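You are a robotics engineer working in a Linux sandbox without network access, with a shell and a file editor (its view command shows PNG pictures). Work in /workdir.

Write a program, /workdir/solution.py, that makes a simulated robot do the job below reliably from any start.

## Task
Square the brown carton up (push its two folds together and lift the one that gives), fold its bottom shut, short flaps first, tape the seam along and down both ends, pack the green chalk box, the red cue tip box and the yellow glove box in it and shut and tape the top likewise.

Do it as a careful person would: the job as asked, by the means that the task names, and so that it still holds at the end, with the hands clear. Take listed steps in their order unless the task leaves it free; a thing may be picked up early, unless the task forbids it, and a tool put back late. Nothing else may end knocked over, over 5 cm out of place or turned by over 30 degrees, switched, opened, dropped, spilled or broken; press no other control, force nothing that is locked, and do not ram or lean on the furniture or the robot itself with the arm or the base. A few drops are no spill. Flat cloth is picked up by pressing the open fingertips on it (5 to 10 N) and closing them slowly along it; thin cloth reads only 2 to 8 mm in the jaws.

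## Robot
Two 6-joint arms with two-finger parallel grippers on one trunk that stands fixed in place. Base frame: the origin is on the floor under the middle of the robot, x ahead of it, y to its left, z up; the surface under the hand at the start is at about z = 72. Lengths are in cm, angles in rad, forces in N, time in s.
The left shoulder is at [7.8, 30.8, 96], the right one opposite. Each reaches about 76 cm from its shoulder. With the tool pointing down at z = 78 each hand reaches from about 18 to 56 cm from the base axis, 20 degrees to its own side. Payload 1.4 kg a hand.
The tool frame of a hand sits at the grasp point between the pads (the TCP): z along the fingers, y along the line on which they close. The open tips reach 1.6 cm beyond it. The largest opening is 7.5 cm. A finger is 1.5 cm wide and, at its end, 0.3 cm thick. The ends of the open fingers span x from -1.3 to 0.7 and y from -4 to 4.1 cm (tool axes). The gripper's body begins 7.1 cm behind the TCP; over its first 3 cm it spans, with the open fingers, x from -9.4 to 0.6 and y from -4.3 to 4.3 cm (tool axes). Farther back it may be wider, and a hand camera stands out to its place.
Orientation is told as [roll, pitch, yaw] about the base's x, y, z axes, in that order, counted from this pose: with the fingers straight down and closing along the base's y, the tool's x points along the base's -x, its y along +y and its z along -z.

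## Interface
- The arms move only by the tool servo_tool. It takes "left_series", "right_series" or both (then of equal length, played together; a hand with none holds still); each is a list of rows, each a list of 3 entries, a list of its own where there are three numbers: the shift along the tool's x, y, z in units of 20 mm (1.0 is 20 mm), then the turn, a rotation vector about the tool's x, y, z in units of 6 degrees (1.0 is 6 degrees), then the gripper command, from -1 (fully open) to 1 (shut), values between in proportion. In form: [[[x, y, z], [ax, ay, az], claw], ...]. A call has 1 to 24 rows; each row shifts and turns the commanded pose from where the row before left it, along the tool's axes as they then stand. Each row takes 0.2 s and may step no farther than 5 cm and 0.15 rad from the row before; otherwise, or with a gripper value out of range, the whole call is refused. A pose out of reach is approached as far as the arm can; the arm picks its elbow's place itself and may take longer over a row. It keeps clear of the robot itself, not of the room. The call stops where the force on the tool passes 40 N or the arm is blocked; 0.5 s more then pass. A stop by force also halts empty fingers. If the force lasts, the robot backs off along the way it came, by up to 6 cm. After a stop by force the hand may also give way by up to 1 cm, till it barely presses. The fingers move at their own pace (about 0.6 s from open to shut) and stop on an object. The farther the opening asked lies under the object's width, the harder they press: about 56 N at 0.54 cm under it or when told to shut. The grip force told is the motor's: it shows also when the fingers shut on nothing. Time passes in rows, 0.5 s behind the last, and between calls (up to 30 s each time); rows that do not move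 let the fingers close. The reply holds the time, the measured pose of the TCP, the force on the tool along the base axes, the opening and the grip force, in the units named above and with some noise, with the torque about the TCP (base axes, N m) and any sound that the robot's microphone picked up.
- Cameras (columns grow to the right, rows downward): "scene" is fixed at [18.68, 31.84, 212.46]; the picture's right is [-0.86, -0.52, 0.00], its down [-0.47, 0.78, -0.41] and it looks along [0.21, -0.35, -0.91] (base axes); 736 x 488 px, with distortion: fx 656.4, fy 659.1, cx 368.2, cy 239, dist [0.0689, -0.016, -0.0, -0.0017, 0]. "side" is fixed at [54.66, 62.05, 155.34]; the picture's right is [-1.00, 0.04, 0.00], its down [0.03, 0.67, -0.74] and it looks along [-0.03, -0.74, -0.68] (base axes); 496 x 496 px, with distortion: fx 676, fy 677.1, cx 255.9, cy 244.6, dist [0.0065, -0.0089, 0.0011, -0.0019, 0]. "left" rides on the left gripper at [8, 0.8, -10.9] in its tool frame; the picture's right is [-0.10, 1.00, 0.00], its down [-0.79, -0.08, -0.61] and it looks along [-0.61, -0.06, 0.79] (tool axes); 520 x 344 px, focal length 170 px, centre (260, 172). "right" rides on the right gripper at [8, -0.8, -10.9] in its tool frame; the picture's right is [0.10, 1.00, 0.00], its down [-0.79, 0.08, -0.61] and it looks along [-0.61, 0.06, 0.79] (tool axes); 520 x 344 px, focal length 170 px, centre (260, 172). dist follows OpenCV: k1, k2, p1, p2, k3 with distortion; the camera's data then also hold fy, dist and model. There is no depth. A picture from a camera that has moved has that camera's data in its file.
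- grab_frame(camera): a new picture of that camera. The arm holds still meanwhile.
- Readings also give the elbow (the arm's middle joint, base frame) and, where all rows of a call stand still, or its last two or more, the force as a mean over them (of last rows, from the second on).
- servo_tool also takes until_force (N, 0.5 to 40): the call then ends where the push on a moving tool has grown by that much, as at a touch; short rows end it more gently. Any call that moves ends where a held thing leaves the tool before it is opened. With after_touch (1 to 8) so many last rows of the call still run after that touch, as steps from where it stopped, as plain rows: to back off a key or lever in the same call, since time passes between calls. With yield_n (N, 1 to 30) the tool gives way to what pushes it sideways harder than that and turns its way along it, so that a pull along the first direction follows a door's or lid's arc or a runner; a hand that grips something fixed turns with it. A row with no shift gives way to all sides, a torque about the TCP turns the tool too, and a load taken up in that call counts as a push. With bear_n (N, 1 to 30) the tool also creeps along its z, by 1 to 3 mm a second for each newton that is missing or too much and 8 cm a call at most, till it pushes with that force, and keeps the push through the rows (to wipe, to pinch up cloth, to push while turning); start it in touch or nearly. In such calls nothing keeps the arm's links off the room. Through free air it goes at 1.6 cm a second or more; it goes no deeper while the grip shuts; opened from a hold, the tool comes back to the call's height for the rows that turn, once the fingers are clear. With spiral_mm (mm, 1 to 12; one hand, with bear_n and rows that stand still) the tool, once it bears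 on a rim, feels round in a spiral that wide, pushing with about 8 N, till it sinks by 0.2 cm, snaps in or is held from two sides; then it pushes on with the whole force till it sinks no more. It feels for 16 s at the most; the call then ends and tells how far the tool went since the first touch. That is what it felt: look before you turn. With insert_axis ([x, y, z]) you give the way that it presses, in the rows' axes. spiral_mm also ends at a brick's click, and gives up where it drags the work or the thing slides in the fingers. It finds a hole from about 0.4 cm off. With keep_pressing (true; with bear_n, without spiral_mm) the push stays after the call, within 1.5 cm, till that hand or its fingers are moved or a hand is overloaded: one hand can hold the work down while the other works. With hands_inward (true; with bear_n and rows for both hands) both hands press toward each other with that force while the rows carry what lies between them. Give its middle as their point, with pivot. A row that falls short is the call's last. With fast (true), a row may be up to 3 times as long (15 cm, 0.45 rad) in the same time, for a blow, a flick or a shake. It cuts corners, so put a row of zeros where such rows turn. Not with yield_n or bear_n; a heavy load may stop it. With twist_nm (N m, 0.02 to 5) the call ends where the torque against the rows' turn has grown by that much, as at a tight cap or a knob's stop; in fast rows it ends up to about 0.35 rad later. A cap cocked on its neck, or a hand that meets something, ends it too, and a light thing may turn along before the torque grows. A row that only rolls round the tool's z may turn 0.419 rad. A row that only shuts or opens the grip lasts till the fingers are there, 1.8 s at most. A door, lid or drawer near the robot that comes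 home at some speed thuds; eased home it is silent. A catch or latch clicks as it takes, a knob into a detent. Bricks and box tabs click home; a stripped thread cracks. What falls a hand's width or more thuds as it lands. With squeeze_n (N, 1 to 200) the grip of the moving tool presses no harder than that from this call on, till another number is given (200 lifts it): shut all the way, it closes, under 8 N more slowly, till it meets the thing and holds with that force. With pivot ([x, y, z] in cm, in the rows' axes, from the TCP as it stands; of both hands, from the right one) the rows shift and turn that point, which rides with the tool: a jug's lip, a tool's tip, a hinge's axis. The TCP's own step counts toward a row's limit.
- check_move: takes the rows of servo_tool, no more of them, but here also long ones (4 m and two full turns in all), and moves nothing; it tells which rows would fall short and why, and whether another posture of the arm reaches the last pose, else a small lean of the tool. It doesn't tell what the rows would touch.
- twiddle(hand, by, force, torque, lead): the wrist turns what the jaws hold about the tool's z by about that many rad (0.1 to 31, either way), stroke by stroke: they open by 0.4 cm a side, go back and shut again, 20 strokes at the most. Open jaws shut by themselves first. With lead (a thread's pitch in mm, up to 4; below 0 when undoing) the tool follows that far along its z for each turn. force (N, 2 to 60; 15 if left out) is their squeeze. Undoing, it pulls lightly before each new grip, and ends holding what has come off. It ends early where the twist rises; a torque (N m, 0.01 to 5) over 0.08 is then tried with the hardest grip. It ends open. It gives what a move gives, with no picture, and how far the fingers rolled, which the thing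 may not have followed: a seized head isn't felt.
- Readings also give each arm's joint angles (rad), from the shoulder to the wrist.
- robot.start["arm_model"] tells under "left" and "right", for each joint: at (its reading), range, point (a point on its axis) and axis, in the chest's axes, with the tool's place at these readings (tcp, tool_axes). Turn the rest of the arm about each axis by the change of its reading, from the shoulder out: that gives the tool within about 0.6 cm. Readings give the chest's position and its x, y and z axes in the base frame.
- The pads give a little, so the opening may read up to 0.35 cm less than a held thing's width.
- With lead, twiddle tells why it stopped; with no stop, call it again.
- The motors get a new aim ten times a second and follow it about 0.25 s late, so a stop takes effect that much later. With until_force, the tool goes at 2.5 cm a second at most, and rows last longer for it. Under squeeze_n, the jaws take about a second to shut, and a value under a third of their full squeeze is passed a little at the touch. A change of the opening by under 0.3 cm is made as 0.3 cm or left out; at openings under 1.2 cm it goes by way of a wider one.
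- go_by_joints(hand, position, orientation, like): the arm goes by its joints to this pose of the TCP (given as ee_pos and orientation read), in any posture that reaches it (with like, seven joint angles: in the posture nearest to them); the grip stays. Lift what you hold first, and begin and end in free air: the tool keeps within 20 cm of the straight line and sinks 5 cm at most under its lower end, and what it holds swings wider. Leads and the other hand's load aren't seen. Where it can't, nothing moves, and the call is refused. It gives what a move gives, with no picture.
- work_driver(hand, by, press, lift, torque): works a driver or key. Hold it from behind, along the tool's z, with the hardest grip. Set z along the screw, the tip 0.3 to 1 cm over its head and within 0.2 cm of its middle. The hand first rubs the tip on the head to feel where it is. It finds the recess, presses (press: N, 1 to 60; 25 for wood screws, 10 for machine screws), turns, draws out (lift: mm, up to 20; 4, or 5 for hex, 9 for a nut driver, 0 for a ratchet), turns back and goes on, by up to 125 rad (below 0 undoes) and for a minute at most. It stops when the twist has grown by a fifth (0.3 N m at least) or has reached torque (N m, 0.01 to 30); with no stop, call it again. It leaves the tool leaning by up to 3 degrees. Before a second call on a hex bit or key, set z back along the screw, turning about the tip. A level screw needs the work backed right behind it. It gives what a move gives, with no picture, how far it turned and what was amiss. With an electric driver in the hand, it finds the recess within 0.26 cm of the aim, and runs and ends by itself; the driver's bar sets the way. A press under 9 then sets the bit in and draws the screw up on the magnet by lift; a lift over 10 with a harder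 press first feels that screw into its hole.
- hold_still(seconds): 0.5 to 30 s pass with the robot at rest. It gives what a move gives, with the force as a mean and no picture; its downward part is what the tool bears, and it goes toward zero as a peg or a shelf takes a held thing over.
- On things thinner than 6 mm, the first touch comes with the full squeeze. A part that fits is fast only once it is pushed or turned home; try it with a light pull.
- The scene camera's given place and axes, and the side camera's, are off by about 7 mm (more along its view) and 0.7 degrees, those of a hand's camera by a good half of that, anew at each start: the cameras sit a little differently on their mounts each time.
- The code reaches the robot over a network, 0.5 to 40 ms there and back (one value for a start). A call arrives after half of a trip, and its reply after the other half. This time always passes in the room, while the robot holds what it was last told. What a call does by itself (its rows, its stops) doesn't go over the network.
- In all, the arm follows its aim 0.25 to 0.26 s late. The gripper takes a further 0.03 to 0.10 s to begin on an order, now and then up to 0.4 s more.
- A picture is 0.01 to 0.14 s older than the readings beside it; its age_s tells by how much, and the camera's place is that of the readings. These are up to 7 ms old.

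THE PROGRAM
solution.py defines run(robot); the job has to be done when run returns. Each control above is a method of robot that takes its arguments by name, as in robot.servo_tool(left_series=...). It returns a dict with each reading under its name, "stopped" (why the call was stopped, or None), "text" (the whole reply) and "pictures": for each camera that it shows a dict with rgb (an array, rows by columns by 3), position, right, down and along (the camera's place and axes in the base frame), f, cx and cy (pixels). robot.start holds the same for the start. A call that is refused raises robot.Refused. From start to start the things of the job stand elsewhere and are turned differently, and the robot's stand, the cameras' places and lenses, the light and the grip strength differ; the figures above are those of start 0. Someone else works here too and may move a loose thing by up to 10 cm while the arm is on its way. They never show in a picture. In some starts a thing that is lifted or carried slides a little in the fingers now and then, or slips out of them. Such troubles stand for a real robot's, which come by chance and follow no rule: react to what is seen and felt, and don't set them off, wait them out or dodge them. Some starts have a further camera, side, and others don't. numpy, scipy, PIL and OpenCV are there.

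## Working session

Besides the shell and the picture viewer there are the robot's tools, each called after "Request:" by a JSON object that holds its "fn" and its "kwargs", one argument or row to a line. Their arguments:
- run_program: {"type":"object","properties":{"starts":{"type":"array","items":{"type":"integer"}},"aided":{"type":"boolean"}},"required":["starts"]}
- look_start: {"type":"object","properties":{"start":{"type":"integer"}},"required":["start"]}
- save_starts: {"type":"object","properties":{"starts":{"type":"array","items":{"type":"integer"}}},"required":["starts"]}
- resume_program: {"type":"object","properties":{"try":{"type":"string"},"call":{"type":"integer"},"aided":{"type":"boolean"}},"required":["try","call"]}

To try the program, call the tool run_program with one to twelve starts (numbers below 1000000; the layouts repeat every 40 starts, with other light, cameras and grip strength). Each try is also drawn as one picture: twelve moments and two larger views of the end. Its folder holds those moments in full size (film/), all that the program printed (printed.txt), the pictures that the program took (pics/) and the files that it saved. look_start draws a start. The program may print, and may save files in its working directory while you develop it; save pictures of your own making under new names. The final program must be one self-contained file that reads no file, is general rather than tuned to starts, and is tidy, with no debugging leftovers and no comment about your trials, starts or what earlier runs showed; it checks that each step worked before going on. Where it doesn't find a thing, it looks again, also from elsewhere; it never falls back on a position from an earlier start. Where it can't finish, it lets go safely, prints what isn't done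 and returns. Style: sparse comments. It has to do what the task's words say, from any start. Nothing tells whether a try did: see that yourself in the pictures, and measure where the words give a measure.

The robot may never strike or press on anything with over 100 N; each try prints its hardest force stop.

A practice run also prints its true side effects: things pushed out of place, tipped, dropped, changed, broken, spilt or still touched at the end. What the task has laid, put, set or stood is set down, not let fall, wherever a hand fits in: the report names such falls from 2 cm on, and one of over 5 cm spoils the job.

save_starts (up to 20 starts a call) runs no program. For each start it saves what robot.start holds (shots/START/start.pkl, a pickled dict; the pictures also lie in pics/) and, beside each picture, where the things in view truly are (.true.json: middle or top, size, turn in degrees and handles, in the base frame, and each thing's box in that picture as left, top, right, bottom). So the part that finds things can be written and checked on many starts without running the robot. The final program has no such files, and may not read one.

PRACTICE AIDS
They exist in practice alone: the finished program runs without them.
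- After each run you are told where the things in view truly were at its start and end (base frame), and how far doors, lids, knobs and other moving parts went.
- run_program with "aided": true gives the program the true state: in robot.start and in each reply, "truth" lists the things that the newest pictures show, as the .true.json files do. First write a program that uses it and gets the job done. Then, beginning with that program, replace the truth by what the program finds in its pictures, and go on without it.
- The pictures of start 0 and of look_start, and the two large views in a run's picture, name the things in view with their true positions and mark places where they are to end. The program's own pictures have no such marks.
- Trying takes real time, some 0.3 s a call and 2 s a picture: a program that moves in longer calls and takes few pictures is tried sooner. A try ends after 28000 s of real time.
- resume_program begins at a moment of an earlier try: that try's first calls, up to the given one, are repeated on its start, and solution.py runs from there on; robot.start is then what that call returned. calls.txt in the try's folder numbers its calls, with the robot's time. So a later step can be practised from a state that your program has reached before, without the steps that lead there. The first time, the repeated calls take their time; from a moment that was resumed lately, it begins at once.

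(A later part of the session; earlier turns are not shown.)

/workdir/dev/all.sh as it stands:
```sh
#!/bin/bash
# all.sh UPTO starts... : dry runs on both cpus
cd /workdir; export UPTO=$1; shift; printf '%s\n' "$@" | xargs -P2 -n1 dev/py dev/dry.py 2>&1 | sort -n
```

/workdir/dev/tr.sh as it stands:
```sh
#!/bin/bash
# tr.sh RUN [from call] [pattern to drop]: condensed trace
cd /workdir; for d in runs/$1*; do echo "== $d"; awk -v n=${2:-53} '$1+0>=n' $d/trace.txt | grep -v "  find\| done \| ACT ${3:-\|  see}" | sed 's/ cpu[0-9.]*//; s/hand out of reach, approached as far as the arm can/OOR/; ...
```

Request:
{"fn": "run_program", "kwargs": {
  "starts": [11,13,10],
  "aided": true
}}

```text
start 11: the program ran to its end; ended at 674 s after 367 calls; force stops 0; side effects: none; picture: runs/082_start11/film.png
truly, at the start (base frame, cm): brown carton middle [42.1, -15.2, 72.2], turned -135.0 degrees; green chalk box middle [47.4, 15.3, 73.4], turned -54.0 degrees; brown carton inside top [38.9, -12.0, 79.8], turned -135.0 degrees; red cue tip box middle [55.6, 9.1, 73.5], turned 52.0 degrees; yellow glove box middle [67.4, -4.5, 73.7], turned -157.0 degrees; brown carton back wall middle [31.5, -25.8, 73.1], turned to 178.0 degrees (shut 90.0, open 0.0); brown carton back bottom flap middle [25.2, -19.5, 73.1], turned to 0.0 degrees (shut 90.0, open 0.0); brown carton front bottom flap middle [35.8, -8.9, 72.2], turned to 0.0 degrees (shut 90.0, open 0.0); brown carton left wall middle [44.6, -12.7, 72.8], turned to 2.0 degrees (shut 90.0, open 0.0); brown carton back top flap middle [37.8, -32.1, 73.1], turned to 0.0 degrees (shut 90.0, open 0.0); brown carton left bottom flap middle [38.6, -6.7, 72.8], turned to 0.0 degrees (shut 90.0,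 open 0.0); brown carton front top flap middle [48.4, -21.5, 72.2], turned to 0.0 degrees (shut 90.0, open 0.0); brown carton left top flap middle [50.6, -18.7, 72.8], turned to 0.0 degrees (shut 90.0, open 0.0); red tape gun middle [12.6, -38.8, 74.9], turned -45.0 degrees; carton leaflet middle [60.7, -44.5, 85.3], turned -135.0 degrees
truly, at the end (base frame, cm): brown carton middle [41.6, -11.3, 84.6], turned -36.0 degrees; green chalk box middle [47.4, 15.3, 73.4], turned -54.0 degrees; brown carton inside top [46.0, -5.1, 89.1], turned -36.0 degrees; red cue tip box middle [55.6, 9.1, 73.5], turned 52.0 degrees; yellow glove box middle [67.4, -4.5, 73.7], turned -157.0 degrees; brown carton front bottom flap middle [43.3, -8.8, 92.1], turned to 51.9 degrees (shut 90.0, open 0.0); red tape gun middle [12.6, -38.8, 74.9], turned -45.0 degrees; brown carton left bottom flap middle [40.2, -1.1, 89.2], turned to 91.4 degrees (shut 90.0, open 0.0); brown carton left wall middle [37.2, 1.3, 84.6], turned to 87.4 degrees (shut 90.0, open 0.0); brown carton front top flap middle [41.6, -11.2, 75.8], turned to 1.5 degrees (shut 90.0, open 0.0); brown carton left top flap middle [37.3, 1.2, 76.2], turned to 1.2 degrees (shut 90.0, open 0.0); brown carton right bottom flap middle [52.4, -9.4, 89.4], turned to 89.3 degrees (shut 90.0, open 0.0); brown carton back bottom flap middle [49.4, -1.5, 92.2], turned to 48.7 degrees (shut 90.0, open 0.0); brown carton right wall middle [55.4, -11.8, 84.6], turned to 87.4 degrees (shut 90.0, open 0.0); brown carton back wall middle [51.0, 0.8, 84.6], turned to 92.6 degrees (shut 90.0, open 0.0); cracked collar middle [0.4, -65.4, 72.9], turned -135.0 degrees
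truly, parts that move: brown carton back wall turns from 90 (shut) to 0 (open) degrees: 178 at the start, 45 to 178 on the way, 92.6 at the end; brown carton back bottom flap turns from 90 (shut) to 0 (open) degrees: 0 at the start, -4 to 85.7 on the way, 48.7 at the end; brown carton front bottom flap turns from 90 (shut) to 0 (open) degrees: 0 at the start, -1.8 to 90.2 on the way, 51.9 at the end; brown carton left wall turns from 90 (shut) to 0 (open) degrees: 2 at the start, 2 to 135 on the way, 87.4 at the end; brown carton back top flap turns from 90 (shut) to 0 (open) degrees: 0 at the start, -2.3 to 10.3 on the way, 1.5 at the end; brown carton left bottom flap turns from 90 (shut) to 0 (open) degrees: 0 at the start, -1.4 to 151.7 on the way, 91.4 at the end; brown carton front top flap turns from 90 (shut) to 0 (open) degrees: 0 at the start, -0.1 to 12.7 on the way, 1.5 at the end; brown carton left top flap turns from 90 (shut) to 0 (open) degrees: 0 at the start, 0 to 1.5 on the way, 1.2 at the end
Trouble: a short flap does not go down
Trouble: a long flap does not go down
Trouble: the arms have no room for it
Trouble: the arms have no room for it
Trouble: the arms have no room for it
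Trouble: the arms have no room for it
Trouble: the arms have no room for it
STOPPED taping its bottom : the arms have no room for it t665

start 13: the program ran to its end; ended at 585 s after 320 calls; force stops 0; side effects: none; picture: runs/082_start13/film.png
truly, at the start (base frame, cm): brown carton middle [36.6, -1.5, 72.2], turned -145.0 degrees; green chalk box middle [44.5, 18.3, 73.4], turned 23.0 degrees; brown carton inside top [34.0, 2.2, 79.8], turned -145.0 degrees; red cue tip box middle [66.0, 6.2, 73.5], turned 132.0 degrees; yellow glove box middle [56.1, 4.8, 73.7], turned 129.0 degrees; brown carton back wall middle [24.3, -10.1, 73.1], turned to 178.0 degrees (shut 90.0, open 0.0); brown carton back top flap middle [29.3, -17.4, 73.1], turned to 0.0 degrees (shut 90.0, open 0.0); brown carton front top flap middle [41.6, -8.8, 72.2], turned to 0.0 degrees (shut 90.0, open 0.0); brown carton left wall middle [39.5, 0.5, 72.8], turned to 2.0 degrees (shut 90.0, open 0.0); brown carton left top flap middle [44.3, -6.5, 72.8], turned to 0.0 degrees (shut 90.0, open 0.0); brown carton back bottom flap middle [19.2, -2.8, 73.1], turned to 0.0 degrees (shut 90.0, open 0.0); brown carton front bottom flap middle [31.5, 5.8, 72.2], turned to 0.0 degrees (shut 90.0, open 0.0); brown carton right bottom flap middle [16.5, -5.1, 72.4], turned to -0.0 degrees (shut 90.0, open 0.0); brown carton left bottom flap middle [34.6, 7.5, 72.8], turned to 0.0 degrees (shut 90.0, open 0.0); red tape gun middle [10.9, -32.0, 74.9], turned -23.0 degrees; carton leaflet middle [50.0, -39.2, 85.3], turned -136.0 degrees
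truly, at the end (base frame, cm): brown carton middle [35.7, -10.0, 84.6], turned -33.0 degrees; green chalk box middle [44.5, 18.3, 73.4], turned 23.0 degrees; brown carton inside top [39.9, -3.6, 89.1], turned -33.0 degrees; red cue tip box middle [66.0, 6.2, 73.5], turned 132.0 degrees; yellow glove box middle [57.1, 5.1, 73.7], turned 124.0 degrees; brown carton front bottom flap middle [37.4, -7.5, 92.1], turned to 52.3 degrees (shut 90.0, open 0.0); brown carton left bottom flap middle [34.0, 0.1, 89.1], turned to 93.0 degrees (shut 90.0, open 0.0); brown carton left wall middle [30.9, 2.4, 84.6], turned to 87.4 degrees (shut 90.0, open 0.0); red tape gun middle [10.9, -32.0, 74.9], turned -23.0 degrees; brown carton front top flap middle [35.8, -9.9, 75.8], turned to 2.1 degrees (shut 90.0, open 0.0); brown carton back bottom flap middle [43.0, -0.1, 92.0], turned to 52.3 degrees (shut 90.0, open 0.0); brown carton left top flap middle [30.9, 2.3, 76.2], turned to 1.2 degrees (shut 90.0, open 0.0); brown carton right bottom flap middle [46.5, -7.7, 89.3], turned to 91.0 degrees (shut 90.0, open 0.0); brown carton back wall middle [44.7, 2.4, 84.6], turned to 92.6 degrees (shut 90.0, open 0.0); cracked collar middle [0.4, -58.3, 72.9], turned -135.0 degrees; white collar middle [-6.7, -51.3, 72.9], turned -135.0 degrees
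truly, parts that move: brown carton back wall turns from 90 (shut) to 0 (open) degrees: 178 at the start, 45 to 178 on the way, 92.6 at the end; brown carton back top flap turns from 90 (shut) to 0 (open) degrees: 0 at the start, -2.4 to 10.4 on the way, 0.2 at the end; brown carton front top flap turns from 90 (shut) to 0 (open) degrees: 0 at the start, 0 to 12.9 on the way, 2.1 at the end; brown carton left wall turns from 90 (shut) to 0 (open) degrees: 2 at the start, 2 to 135 on the way, 87.4 at the end; brown carton left top flap turns from 90 (shut) to 0 (open) degrees: 0 at the start, 0 to 2 on the way, 1.2 at the end; brown carton back bottom flap turns from 90 (shut) to 0 (open) degrees: 0 at the start, -3.2 to 90.3 on the way, 52.3 at the end; brown carton front bottom flap turns from 90 (shut) to 0 (open) degrees: 0 at the start, 0 to 90.4 on the way, 52.3 at the end; brown carton right bottom flap turns from 90 (shut) to 0 (open) degrees: -0 at the start, -0 to 151.5 on the way, 91 at the end
Trouble: a long flap does not go down
Trouble: the arms have no room for it
Trouble: the arms have no room for it
Trouble: the arms have no room for it
Trouble: the arms have no room for it
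Trouble: the arms have no room for it
STOPPED taping its bottom : the arms have no room for it t576

start 10: the program ran to its end; ended at 678 s after 362 calls; force stops 0; side effects: none; picture: runs/082_start10/film.png
truly, at the start (base frame, cm): brown carton middle [50.4, -13.1, 72.2], turned -128.0 degrees; green chalk box middle [60.7, 7.2, 73.4], turned 60.0 degrees; brown carton inside top [46.8, -10.4, 79.8], turned -128.0 degrees; red cue tip box middle [54.9, 15.9, 73.5], turned -138.0 degrees; yellow glove box middle [68.1, -2.9, 73.7], turned 166.0 degrees; brown carton back bottom flap middle [34.1, -19.4, 73.1], turned to 0.0 degrees (shut 90.0, open 0.0); brown carton back wall middle [41.1, -24.9, 73.1], turned to 178.0 degrees (shut 90.0, open 0.0); brown carton right bottom flap middle [32.2, -22.4, 72.4], turned to -0.0 degrees (shut 90.0, open 0.0); brown carton back top flap middle [48.1, -30.4, 73.1], turned to 0.0 degrees (shut 90.0, open 0.0); brown carton front bottom flap middle [43.4, -7.6, 72.2], turned to 0.0 degrees (shut 90.0, open 0.0); brown carton left bottom flap middle [45.8, -5.1, 72.8], turned to 0.0 degrees (shut 90.0, open 0.0); brown carton left wall middle [52.5, -10.4, 72.8], turned to 2.0 degrees (shut 90.0, open 0.0); red tape gun middle [28.0, -43.5, 74.9], turned -37.0 degrees; brown carton front top flap middle [57.3, -18.6, 72.2], turned to 0.0 degrees (shut 90.0, open 0.0); brown carton left top flap middle [59.2, -15.6, 72.8], turned to 0.0 degrees (shut 90.0, open 0.0); carton leaflet middle [75.8, -37.8, 85.3], turned -136.0 degrees
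truly, at the end (base frame, cm): brown carton middle [53.0, -1.9, 84.6], turned 140.0 degrees; green chalk box middle [60.7, 7.2, 73.4], turned 60.0 degrees; brown carton inside top [48.1, -7.8, 89.1], turned 140.0 degrees; red cue tip box middle [54.9, 15.9, 73.5], turned -138.0 degrees; yellow glove box middle [68.2, -2.7, 73.7], turned 165.0 degrees; brown carton back bottom flap middle [42.7, -13.2, 93.5], turned to 1.0 degrees (shut 90.0, open 0.0); brown carton right bottom flap middle [41.6, -2.5, 91.5], turned to 55.7 degrees (shut 90.0, open 0.0); brown carton front bottom flap middle [53.0, -2.0, 93.5], turned to 1.3 degrees (shut 90.0, open 0.0); brown carton right wall middle [39.3, -0.4, 84.6], turned to 87.5 degrees (shut 90.0, open 0.0); brown carton back wall middle [42.7, -13.2, 84.6], turned to 92.5 degrees (shut 90.0, open 0.0); brown carton left bottom flap middle [53.6, -12.2, 89.8], turned to 82.3 degrees (shut 90.0, open 0.0); brown carton right top flap middle [39.3, -0.3, 76.2], turned to -0.0 degrees (shut 90.0, open 0.0); brown carton left wall middle [56.4, -14.8, 84.6], turned to 87.5 degrees (shut 90.0, open 0.0); brown carton front top flap middle [53.1, -1.9, 75.8], turned to -0.3 degrees (shut 90.0, open 0.0); red tape gun middle [28.0, -43.5, 74.9], turned -37.0 degrees; brown carton back top flap middle [42.7, -13.2, 75.8], turned to 0.2 degrees (shut 90.0, open 0.0)
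truly, parts that move: brown carton back bottom flap turns from 90 (shut) to 0 (open) degrees: 0 at the start, -2.1 to 1.4 on the way, 1 at the end; brown carton back wall turns from 90 (shut) to 0 (open) degrees: 178 at the start, 45.6 to 178 on the way, 92.5 at the end; brown carton right bottom flap turns from 90 (shut) to 0 (open) degrees: -0 at the start, -0.9 to 109.2 on the way, 55.7 at the end; brown carton back top flap turns from 90 (shut) to 0 (open) degrees: 0 at the start, -0.9 to 6.7 on the way, 0.2 at the end; brown carton front bottom flap turns from 90 (shut) to 0 (open) degrees: 0 at the start, -0.4 to 7.5 on the way, 1.3 at the end; brown carton left bottom flap turns from 90 (shut) to 0 (open) degrees: 0 at the start, 0 to 138.7 on the way, 82.3 at the end; brown carton left wall turns from 90 (shut) to 0 (open) degrees: 2 at the start, 2 to 134.4 on the way, 87.5 at the end; brown carton front top flap turns from 90 (shut) to 0 (open) degrees: 0 at the start, -0.3 to 2.3 on the way, -0.3 at the end
STOPPED folding its bottom shut : it does not get there t673
```

```bash
cd /workdir; dev/tr.sh 082 | awk '{ if ($3=="plan") printf "%s:%s%s ", $1,$4,$NF; else print }' | cut -c1-330
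```

```text
== runs/082_start10
73:overfoldingroom2.5  89 184 STEP 2 standing it up
89:standing_uproom1.7 107:shiftingroom2.5  122 249 STEP 3 folding its bottom shut
122:folding_shortsroom0.7 149:shiftingroom2.3 164:folding_longroom2.5 182:shiftingroom2.3 198:folding_longroom2.6 215:shiftingroom3.0 230:folding_longroom2.7 246:shiftingroom3.0 262:folding_longroom2.8 279:folding_longroom2.8 295:shiftingroom3.0 310:folding_longroom2.8 326:shiftingroom3.0 342:folding_longroom2.7  359 673 STOPPED
== runs/082_start11
57:squaringroom0.7 75:overfoldingroom0.9 80:overfoldingroom0.8  93 192 STEP 2 standing it up
93:standing_uproom1.6 109:shiftingroom3.0  125 251 STEP 3 folding its bottom shut
125:folding_shortsroom1.6  141 284 ! [('stopped', 'stopped in row 8 (left hand): the held thing left the tool')]
 142 288 TROUBLE a short flap does not go down
152:shiftingroom3.0 168:folding_shortsroom1.5 173:folding_shortsroom0.9 195:shiftingroom3.0 210:folding_longroom2.7  217 416 TROUBLE a long flap does not go down
227:folding_shortsroom1.9 250:folding_longroom2.7 267:shiftingroom3.0 271:shiftingroom3.0 283:folding_longroom2.7 299:folding_longroom2.7  315 594 STEP 4 taping its bottom
320:nudgingroom0.6 324:nudgingroom-4.5  324 608 TROUBLE the arms have no room for it
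332:nudgingroom-4.5  332 622 TROUBLE the arms have no room for it
340:nudgingroom-4.5  340 630 TROUBLE the arms have no room for it
348:nudgingroom-4.7  348 642 TROUBLE the arms have no room for it
356:nudgingroom-4.5  356 654 TROUBLE the arms have no room for it
 364 665 STOPPED the arms have no room for it
== runs/082_start13
66:squaringroom0.6 87:overfoldingroom2.5  103 216 STEP 2 standing it up
103:standing_uproom1.2 121:shiftingroom3.0  137 276 STEP 3 folding its bottom shut
137:folding_shortsroom2.5 163:shiftingroom3.0 178:folding_longroom2.7  185 361 TROUBLE a long flap does not go down
195:folding_shortsroom2.4  208 402 ! [('stopped', 'stopped in row 4 (right hand): the held thing left the tool')]
218:folding_longroom2.6 235:folding_longroom3.0 251:folding_longroom2.5  267 507 STEP 4 taping its bottom
277:nudgingroom-2.1  277 520 TROUBLE the arms have no room for it
285:nudgingroom-2.5  285 532 TROUBLE the arms have no room for it
293:nudgingroom-1.6  293 543 TROUBLE the arms have no room for it
301:nudgingroom-1.6  301 554 TROUBLE the arms have no room for it
309:nudgingroom-1.6  309 565 TROUBLE the arms have no room for it
 317 576 STOPPED the arms have no room for it
```

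```bash
cd /workdir && f(){ awk -v a=$2 -v b=$3 '$1+0>=a && $1+0<=b' runs/$1/trace.txt | grep -v " plan \| done " | sed 's/ cpu.*//; s/z12.6 tilt90//; s/ @ .*//; s/see carton//; s/  */ /g' | cut -c1-150; }; f 082_start10 100 200; echo; f 082_start11 105 300; echo; f 082_start13 135 265
```

```text
 107 225 off3.3 [50.7 -6.2 139.7 -5.3 0.0 0.0 33.3 -2.0] err [-0.0 0.0 0.7 -1.0 0.4 0.0 33.3 -2.0] f0.92/2.2 f0.92/2.2
 111 231 off0.1 [50.7 -6.1 140.0 -4.6 -0.0 0.0 2.7 20.8] err [-0.1 0.1 1.0 -0.3 0.4 0.0 2.7 20.8] f0.80/1.7
 111 231 ACT shifting
 122 249 off1.5 [49.4 -8.6 135.8 -6.2 -0.0 0.1 24.1 -1.9] err [-0.0 0.0 0.8 -1.2 0.4 0.1 24.1 -1.8] f0.93/2.0
 122 249 STEP 3 folding its bottom shut
 129 266 off0.1 [49.3 -8.6 135.9 -4.9 -0.0 0.1 26.0 -1.9] err [-0.1 0.0 0.9 0.1 0.4 0.1 26.0 -1.8] f0.90/1.9
 129 266 ACT folding_shorts
 149 310 off1.8 [50.1 -10.1 136.9 -2.3 92.0 92.0 -2.8 -4.0] err [-0.1 0.2 -0.1 -0.1 36.0 1.8 -2.4 -2.5] f0.94/2.5
 153 314 off0.3 [50.1 -9.9 137.4 -3.0 92.0 92.0 -2.7 -4.2] err [-0.1 0.4 0.4 -0.7 36.0 1.8 -2.3 -2.7] f0.89/2.0
 153 314 ACT shifting
 164 329 off0.6 [48.8 -7.7 134.3 -1.2 92.0 92.0 -5.0 -2.4] err [-0.1 0.2 -0.7 1.2 36.1 9.3 -4.6 -1.9] f0.92/2.5
 171 344 off0.3 [48.7 -7.7 135.2 -2.9 92.0 92.0 -6.0 -1.2] err [-0.2 0.2 0.2 -0.6 36.1 9.3 -5.6 -0.7] f0.85/0.7
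 171 344 ACT folding_long
 182 367 off2.4 [48.8 -6.6 140.2 -1.8 92.0 92.0 0.3 -1.7] err [-0.2 0.3 0.2 0.6 36.2 9.6 -1.2 -2.8] f0.96/1.9
 187 376 off0.2 [48.9 -6.4 140.0 -2.0 92.0 92.0 -1.2 -1.7] err [-0.1 0.5 -0.0 0.3 36.2 9.6 -2.7 -2.8] f0.89/1.8
 187 376 ACT shifting
 198 392 off0.4 [49.0 -7.7 135.4 -2.2 92.0 92.0 0.0 -3.0] err [-0.0 0.2 0.4 -0.1 36.2 9.6 -1.4 -2.6] f0.94/2.4

 109 227 off2.9 [44.2 -3.3 132.1 -7.0 0.0 0.0 -4.4 -1.9] err [0.2 0.2 0.1 -0.9 1.4 0.0 -4.6 -2.0] f0.95/2.0
 114 234 off0.4 [44.0 -3.4 131.4 -6.6 0.0 0.0 -6.3 32.9] err [0.0 0.1 -0.6 -0.6 1.4 0.0 -6.5 32.8] f0.79/1.6
 114 234 ACT shifting
 125 251 off1.6 [46.6 -5.3 138.4 -5.6 0.0 0.0 6.5 -4.6] err [0.5 0.3 1.4 -1.0 1.4 0.0 6.3 -3.5] f0.96/2.4
 125 251 STEP 3 folding its bottom shut
 131 263 off0.5 [46.3 -5.1 137.6 -5.9 0.0 0.0 6.0 -4.7] err [0.2 0.5 0.6 -1.3 1.4 0.0 5.8 -3.6] f0.95/1.5
 131 263 ACT folding_shorts
 141 284 ! [('stopped', 'stopped in row 8 (left hand): the held thing left the tool; the commanded pose is now the measured one')]
 142 288 TROUBLE a short flap does not go down
 152 301 off3.4 [45.1 -2.5 140.3 -3.0 75.0 0.1 8.4 -3.8] err [0.2 0.6 0.3 -0.4 -24.5 -10.8 8.2 -2.3] f0.90/2.7 f0.91/2.7
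 157 308 off0.4 [44.8 -2.6 140.0 -0.8 75.0 0.1 -3.2 -3.1] err [-0.1 0.5 -0.0 1.8 -24.5 -10.8 -3.4 -1.6] f0.83/1.9
 157 308 ACT shifting
 168 325 off1.8 [46.2 -3.8 139.4 -1.9 75.0 0.1 6.1 -4.4] err [0.3 0.4 -0.6 1.2 -13.4 -10.8 5.9 -3.7] f0.94/2.7
 173 334 off0.9 [45.5 -4.1 140.3 -2.8 75.0 0.1 -5.3 0.9] err [-0.3 0.1 0.3 0.4 -13.4 -10.8 -5.5 1.6] f0.96/1.2
 175 336 ACT folding_shorts
 195 382 off6.9 [40.1 -1.8 135.2 -0.7 92.0 92.0 -3.8 -0.9] err [-0.2 0.2 0.2 -1.0 1.5 61.2 -4.5 -0.2] f0.90/2.4 f0.90/2.4
 199 386 off0.4 [40.5 -1.7 135.3 1.1 92.0 92.0 -3.3 -3.7] err [0.2 0.3 0.3 0.8 1.5 61.2 -4.0 -3.0] f0.85/2.0
 199 386 ACT shifting
 210 402 off0.7 [46.1 -4.8 136.8 -2.4 92.0 92.0 -1.5 -4.1] err [0.4 0.4 0.8 -0.4 1.5 61.2 -2.1 -3.4] f0.92/2.6
 215 411 off0.3 [45.9 -5.1 136.6 -2.9 92.0 92.0 -5.6 -1.8] err [0.3 0.1 0.6 -0.9 1.5 61.2 -6.2 -1.1] f0.92/0.7
 215 411 ACT folding_long
 217 416 TROUBLE a long flap does not go down
 227 429 off2.0 [45.8 -4.3 141.6 -0.5 75.0 75.0 -2.3 -2.8] err [0.1 0.4 0.6 0.2 -15.3 44.2 -3.7 -2.1] f0.95/1.9
 234 444 off0.0 [45.8 -4.3 141.6 0.6 75.0 75.0 3.7 -3.2] err [0.1 0.4 0.6 1.3 -15.3 44.2 2.3 -2.5] f0.93/1.4
 234 444 ACT folding_shorts
 250 478 off0.6 [46.1 -4.6 141.1 -1.1 92.0 92.0 -2.6 0.5] err [0.1 0.1 0.1 -0.9 0.3 6.0 -4.0 -0.8] f0.96/2.5
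 256 492 off0.1 [46.1 -4.7 140.9 -0.2 92.0 92.0 -5.5 -1.9] err [0.2 0.1 -0.1 -0.0 0.3 6.0 -6.9 -3.2] f0.95/0.9
 256 492 ACT folding_long
 267 516 off2.1 [45.5 -3.7 145.4 0.8 92.0 92.0 13.0 -0.0] err [-0.1 0.3 1.4 -0.3 0.5 6.2 -5.0 -1.3] f0.97/2.0
 271 522 off0.6 [45.7 -3.5 143.8 1.3 92.0 92.0 15.0 -1.0] err [0.1 0.5 -0.2 0.3 0.5 6.2 -3.0 -2.3] f0.91/1.4
 272 523 ACT shifting
 283 537 off1.0 [46.3 -5.4 141.7 -1.6 92.0 92.0 9.3 -1.4] err [0.4 0.4 0.7 -0.1 0.5 6.3 -1.9 -2.7] f0.95/2.2
 288 543 off0.4 [45.9 -5.4 141.3 -5.5 92.0 92.0 5.0 -0.7] err [0.0 0.3 0.3 -4.0 0.5 6.3 -6.2 -2.0] f0.83/1.3
 288 543 ACT folding_long
 299 566 off1.3 [46.4 -5.0 144.3 -2.1 92.0 92.0 46.7 -1.9] err [0.1 0.5 0.3 -0.8 0.5 3.7 -2.2 -3.4] f0.98/2.2

 137 276 off1.2 [40.0 -3.4 145.5 -4.4 -0.0 0.0 0.8 -1.6] err [-0.1 0.0 -0.5 -0.2 1.4 0.0 0.4 -1.6] f0.94/2.3
 137 276 STEP 3 folding its bottom shut
 143 288 off0.2 [39.9 -3.5 145.2 -2.8 -0.0 0.0 -2.8 -0.3] err [-0.2 -0.1 -0.8 1.3 1.4 0.0 -3.2 -0.3] f0.95/1.5
 143 288 ACT folding_shorts
 163 330 off8.4 [34.9 2.2 140.8 -2.9 92.0 92.0 6.4 -2.7] err [-0.1 0.1 -0.2 -0.6 -0.4 64.9 6.4 -2.7] f0.90/2.5 f0.90/2.5
 167 335 off0.2 [34.9 2.1 141.4 -2.1 92.0 92.0 13.1 -2.3] err [-0.0 0.1 0.4 0.2 -0.4 64.9 13.1 -2.3] f0.85/2.0
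 167 335 ACT shifting
 178 351 off1.1 [40.3 -3.8 144.2 -2.7 92.0 92.0 7.4 -2.5] err [-0.0 0.0 -0.8 -0.4 -0.3 64.9 7.0 -2.5] f0.90/2.6
 183 357 off0.3 [40.2 -3.8 144.6 -3.3 92.0 92.0 -2.7 -1.2] err [-0.2 0.0 -0.4 -1.0 -0.3 64.9 -3.1 -1.2] f0.81/1.5
 183 357 ACT folding_long
 185 361 TROUBLE a long flap does not go down
 195 374 off0.8 [40.5 -3.2 145.3 -2.4 75.0 75.0 3.4 -1.4] err [-0.1 0.1 -0.7 0.2 -17.3 47.9 2.0 -2.8] f0.91/2.3
 200 383 off0.4 [40.3 -3.4 145.6 -0.9 75.0 75.0 1.3 0.8] err [-0.3 -0.1 -0.4 1.7 -17.3 47.9 -0.1 -0.6] f0.94/1.3
 200 383 ACT folding_shorts
 208 402 ! [('stopped', 'stopped in row 4 (right hand): the held thing left the tool; the commanded pose is now the measured one')]
 218 418 off0.4 [40.4 -3.1 145.5 -1.3 92.0 92.0 -3.7 -0.7] err [-0.2 0.0 -0.5 1.8 -5.0 -5.0 -2.2 -2.1] f0.94/2.6
 224 429 off0.2 [40.5 -3.1 144.9 -3.0 92.0 92.0 -3.7 -0.7] err [-0.2 0.0 -1.1 0.1 -5.0 -5.0 -2.2 -2.1] f0.88/1.5
 224 429 ACT folding_long
 235 452 off0.9 [40.0 -3.6 146.1 -1.5 92.0 92.0 13.2 -0.7] err [-0.2 0.2 -0.9 1.2 -1.0 1.0 1.1 -2.1] f0.95/2.4
 240 457 off0.2 [39.9 -3.6 146.6 -1.7 92.0 92.0 11.3 -0.4] err [-0.3 0.2 -0.4 1.0 -1.0 1.0 -0.8 -1.8] f0.90/0.9
 240 457 ACT folding_long
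 251 479 off0.2 [40.1 -3.6 146.4 -1.4 92.0 92.0 51.3 -0.3] err [-0.2 0.0 -0.6 1.3 -1.0 1.0 -1.1 -1.7] f0.91/2.6
 256 485 off0.3 [39.8 -3.6 146.4 -1.3 92.0 92.0 49.5 1.5] err [-0.5 0.0 -0.6 1.5 -1.0 1.0 -2.9 0.1] f0.92/1.6
 256 485 ACT folding_long
```

```bash
cd /workdir && wc -l src/*.py
```

```text
   313 src/a_geo.py
   257 src/b_arm.py
   131 src/c_see.py
   181 src/d_fit.py
   145 src/e_things.py
   563 src/f_steps.py
   135 src/g_bench.py
   411 src/h_job.py
  2136 total
```

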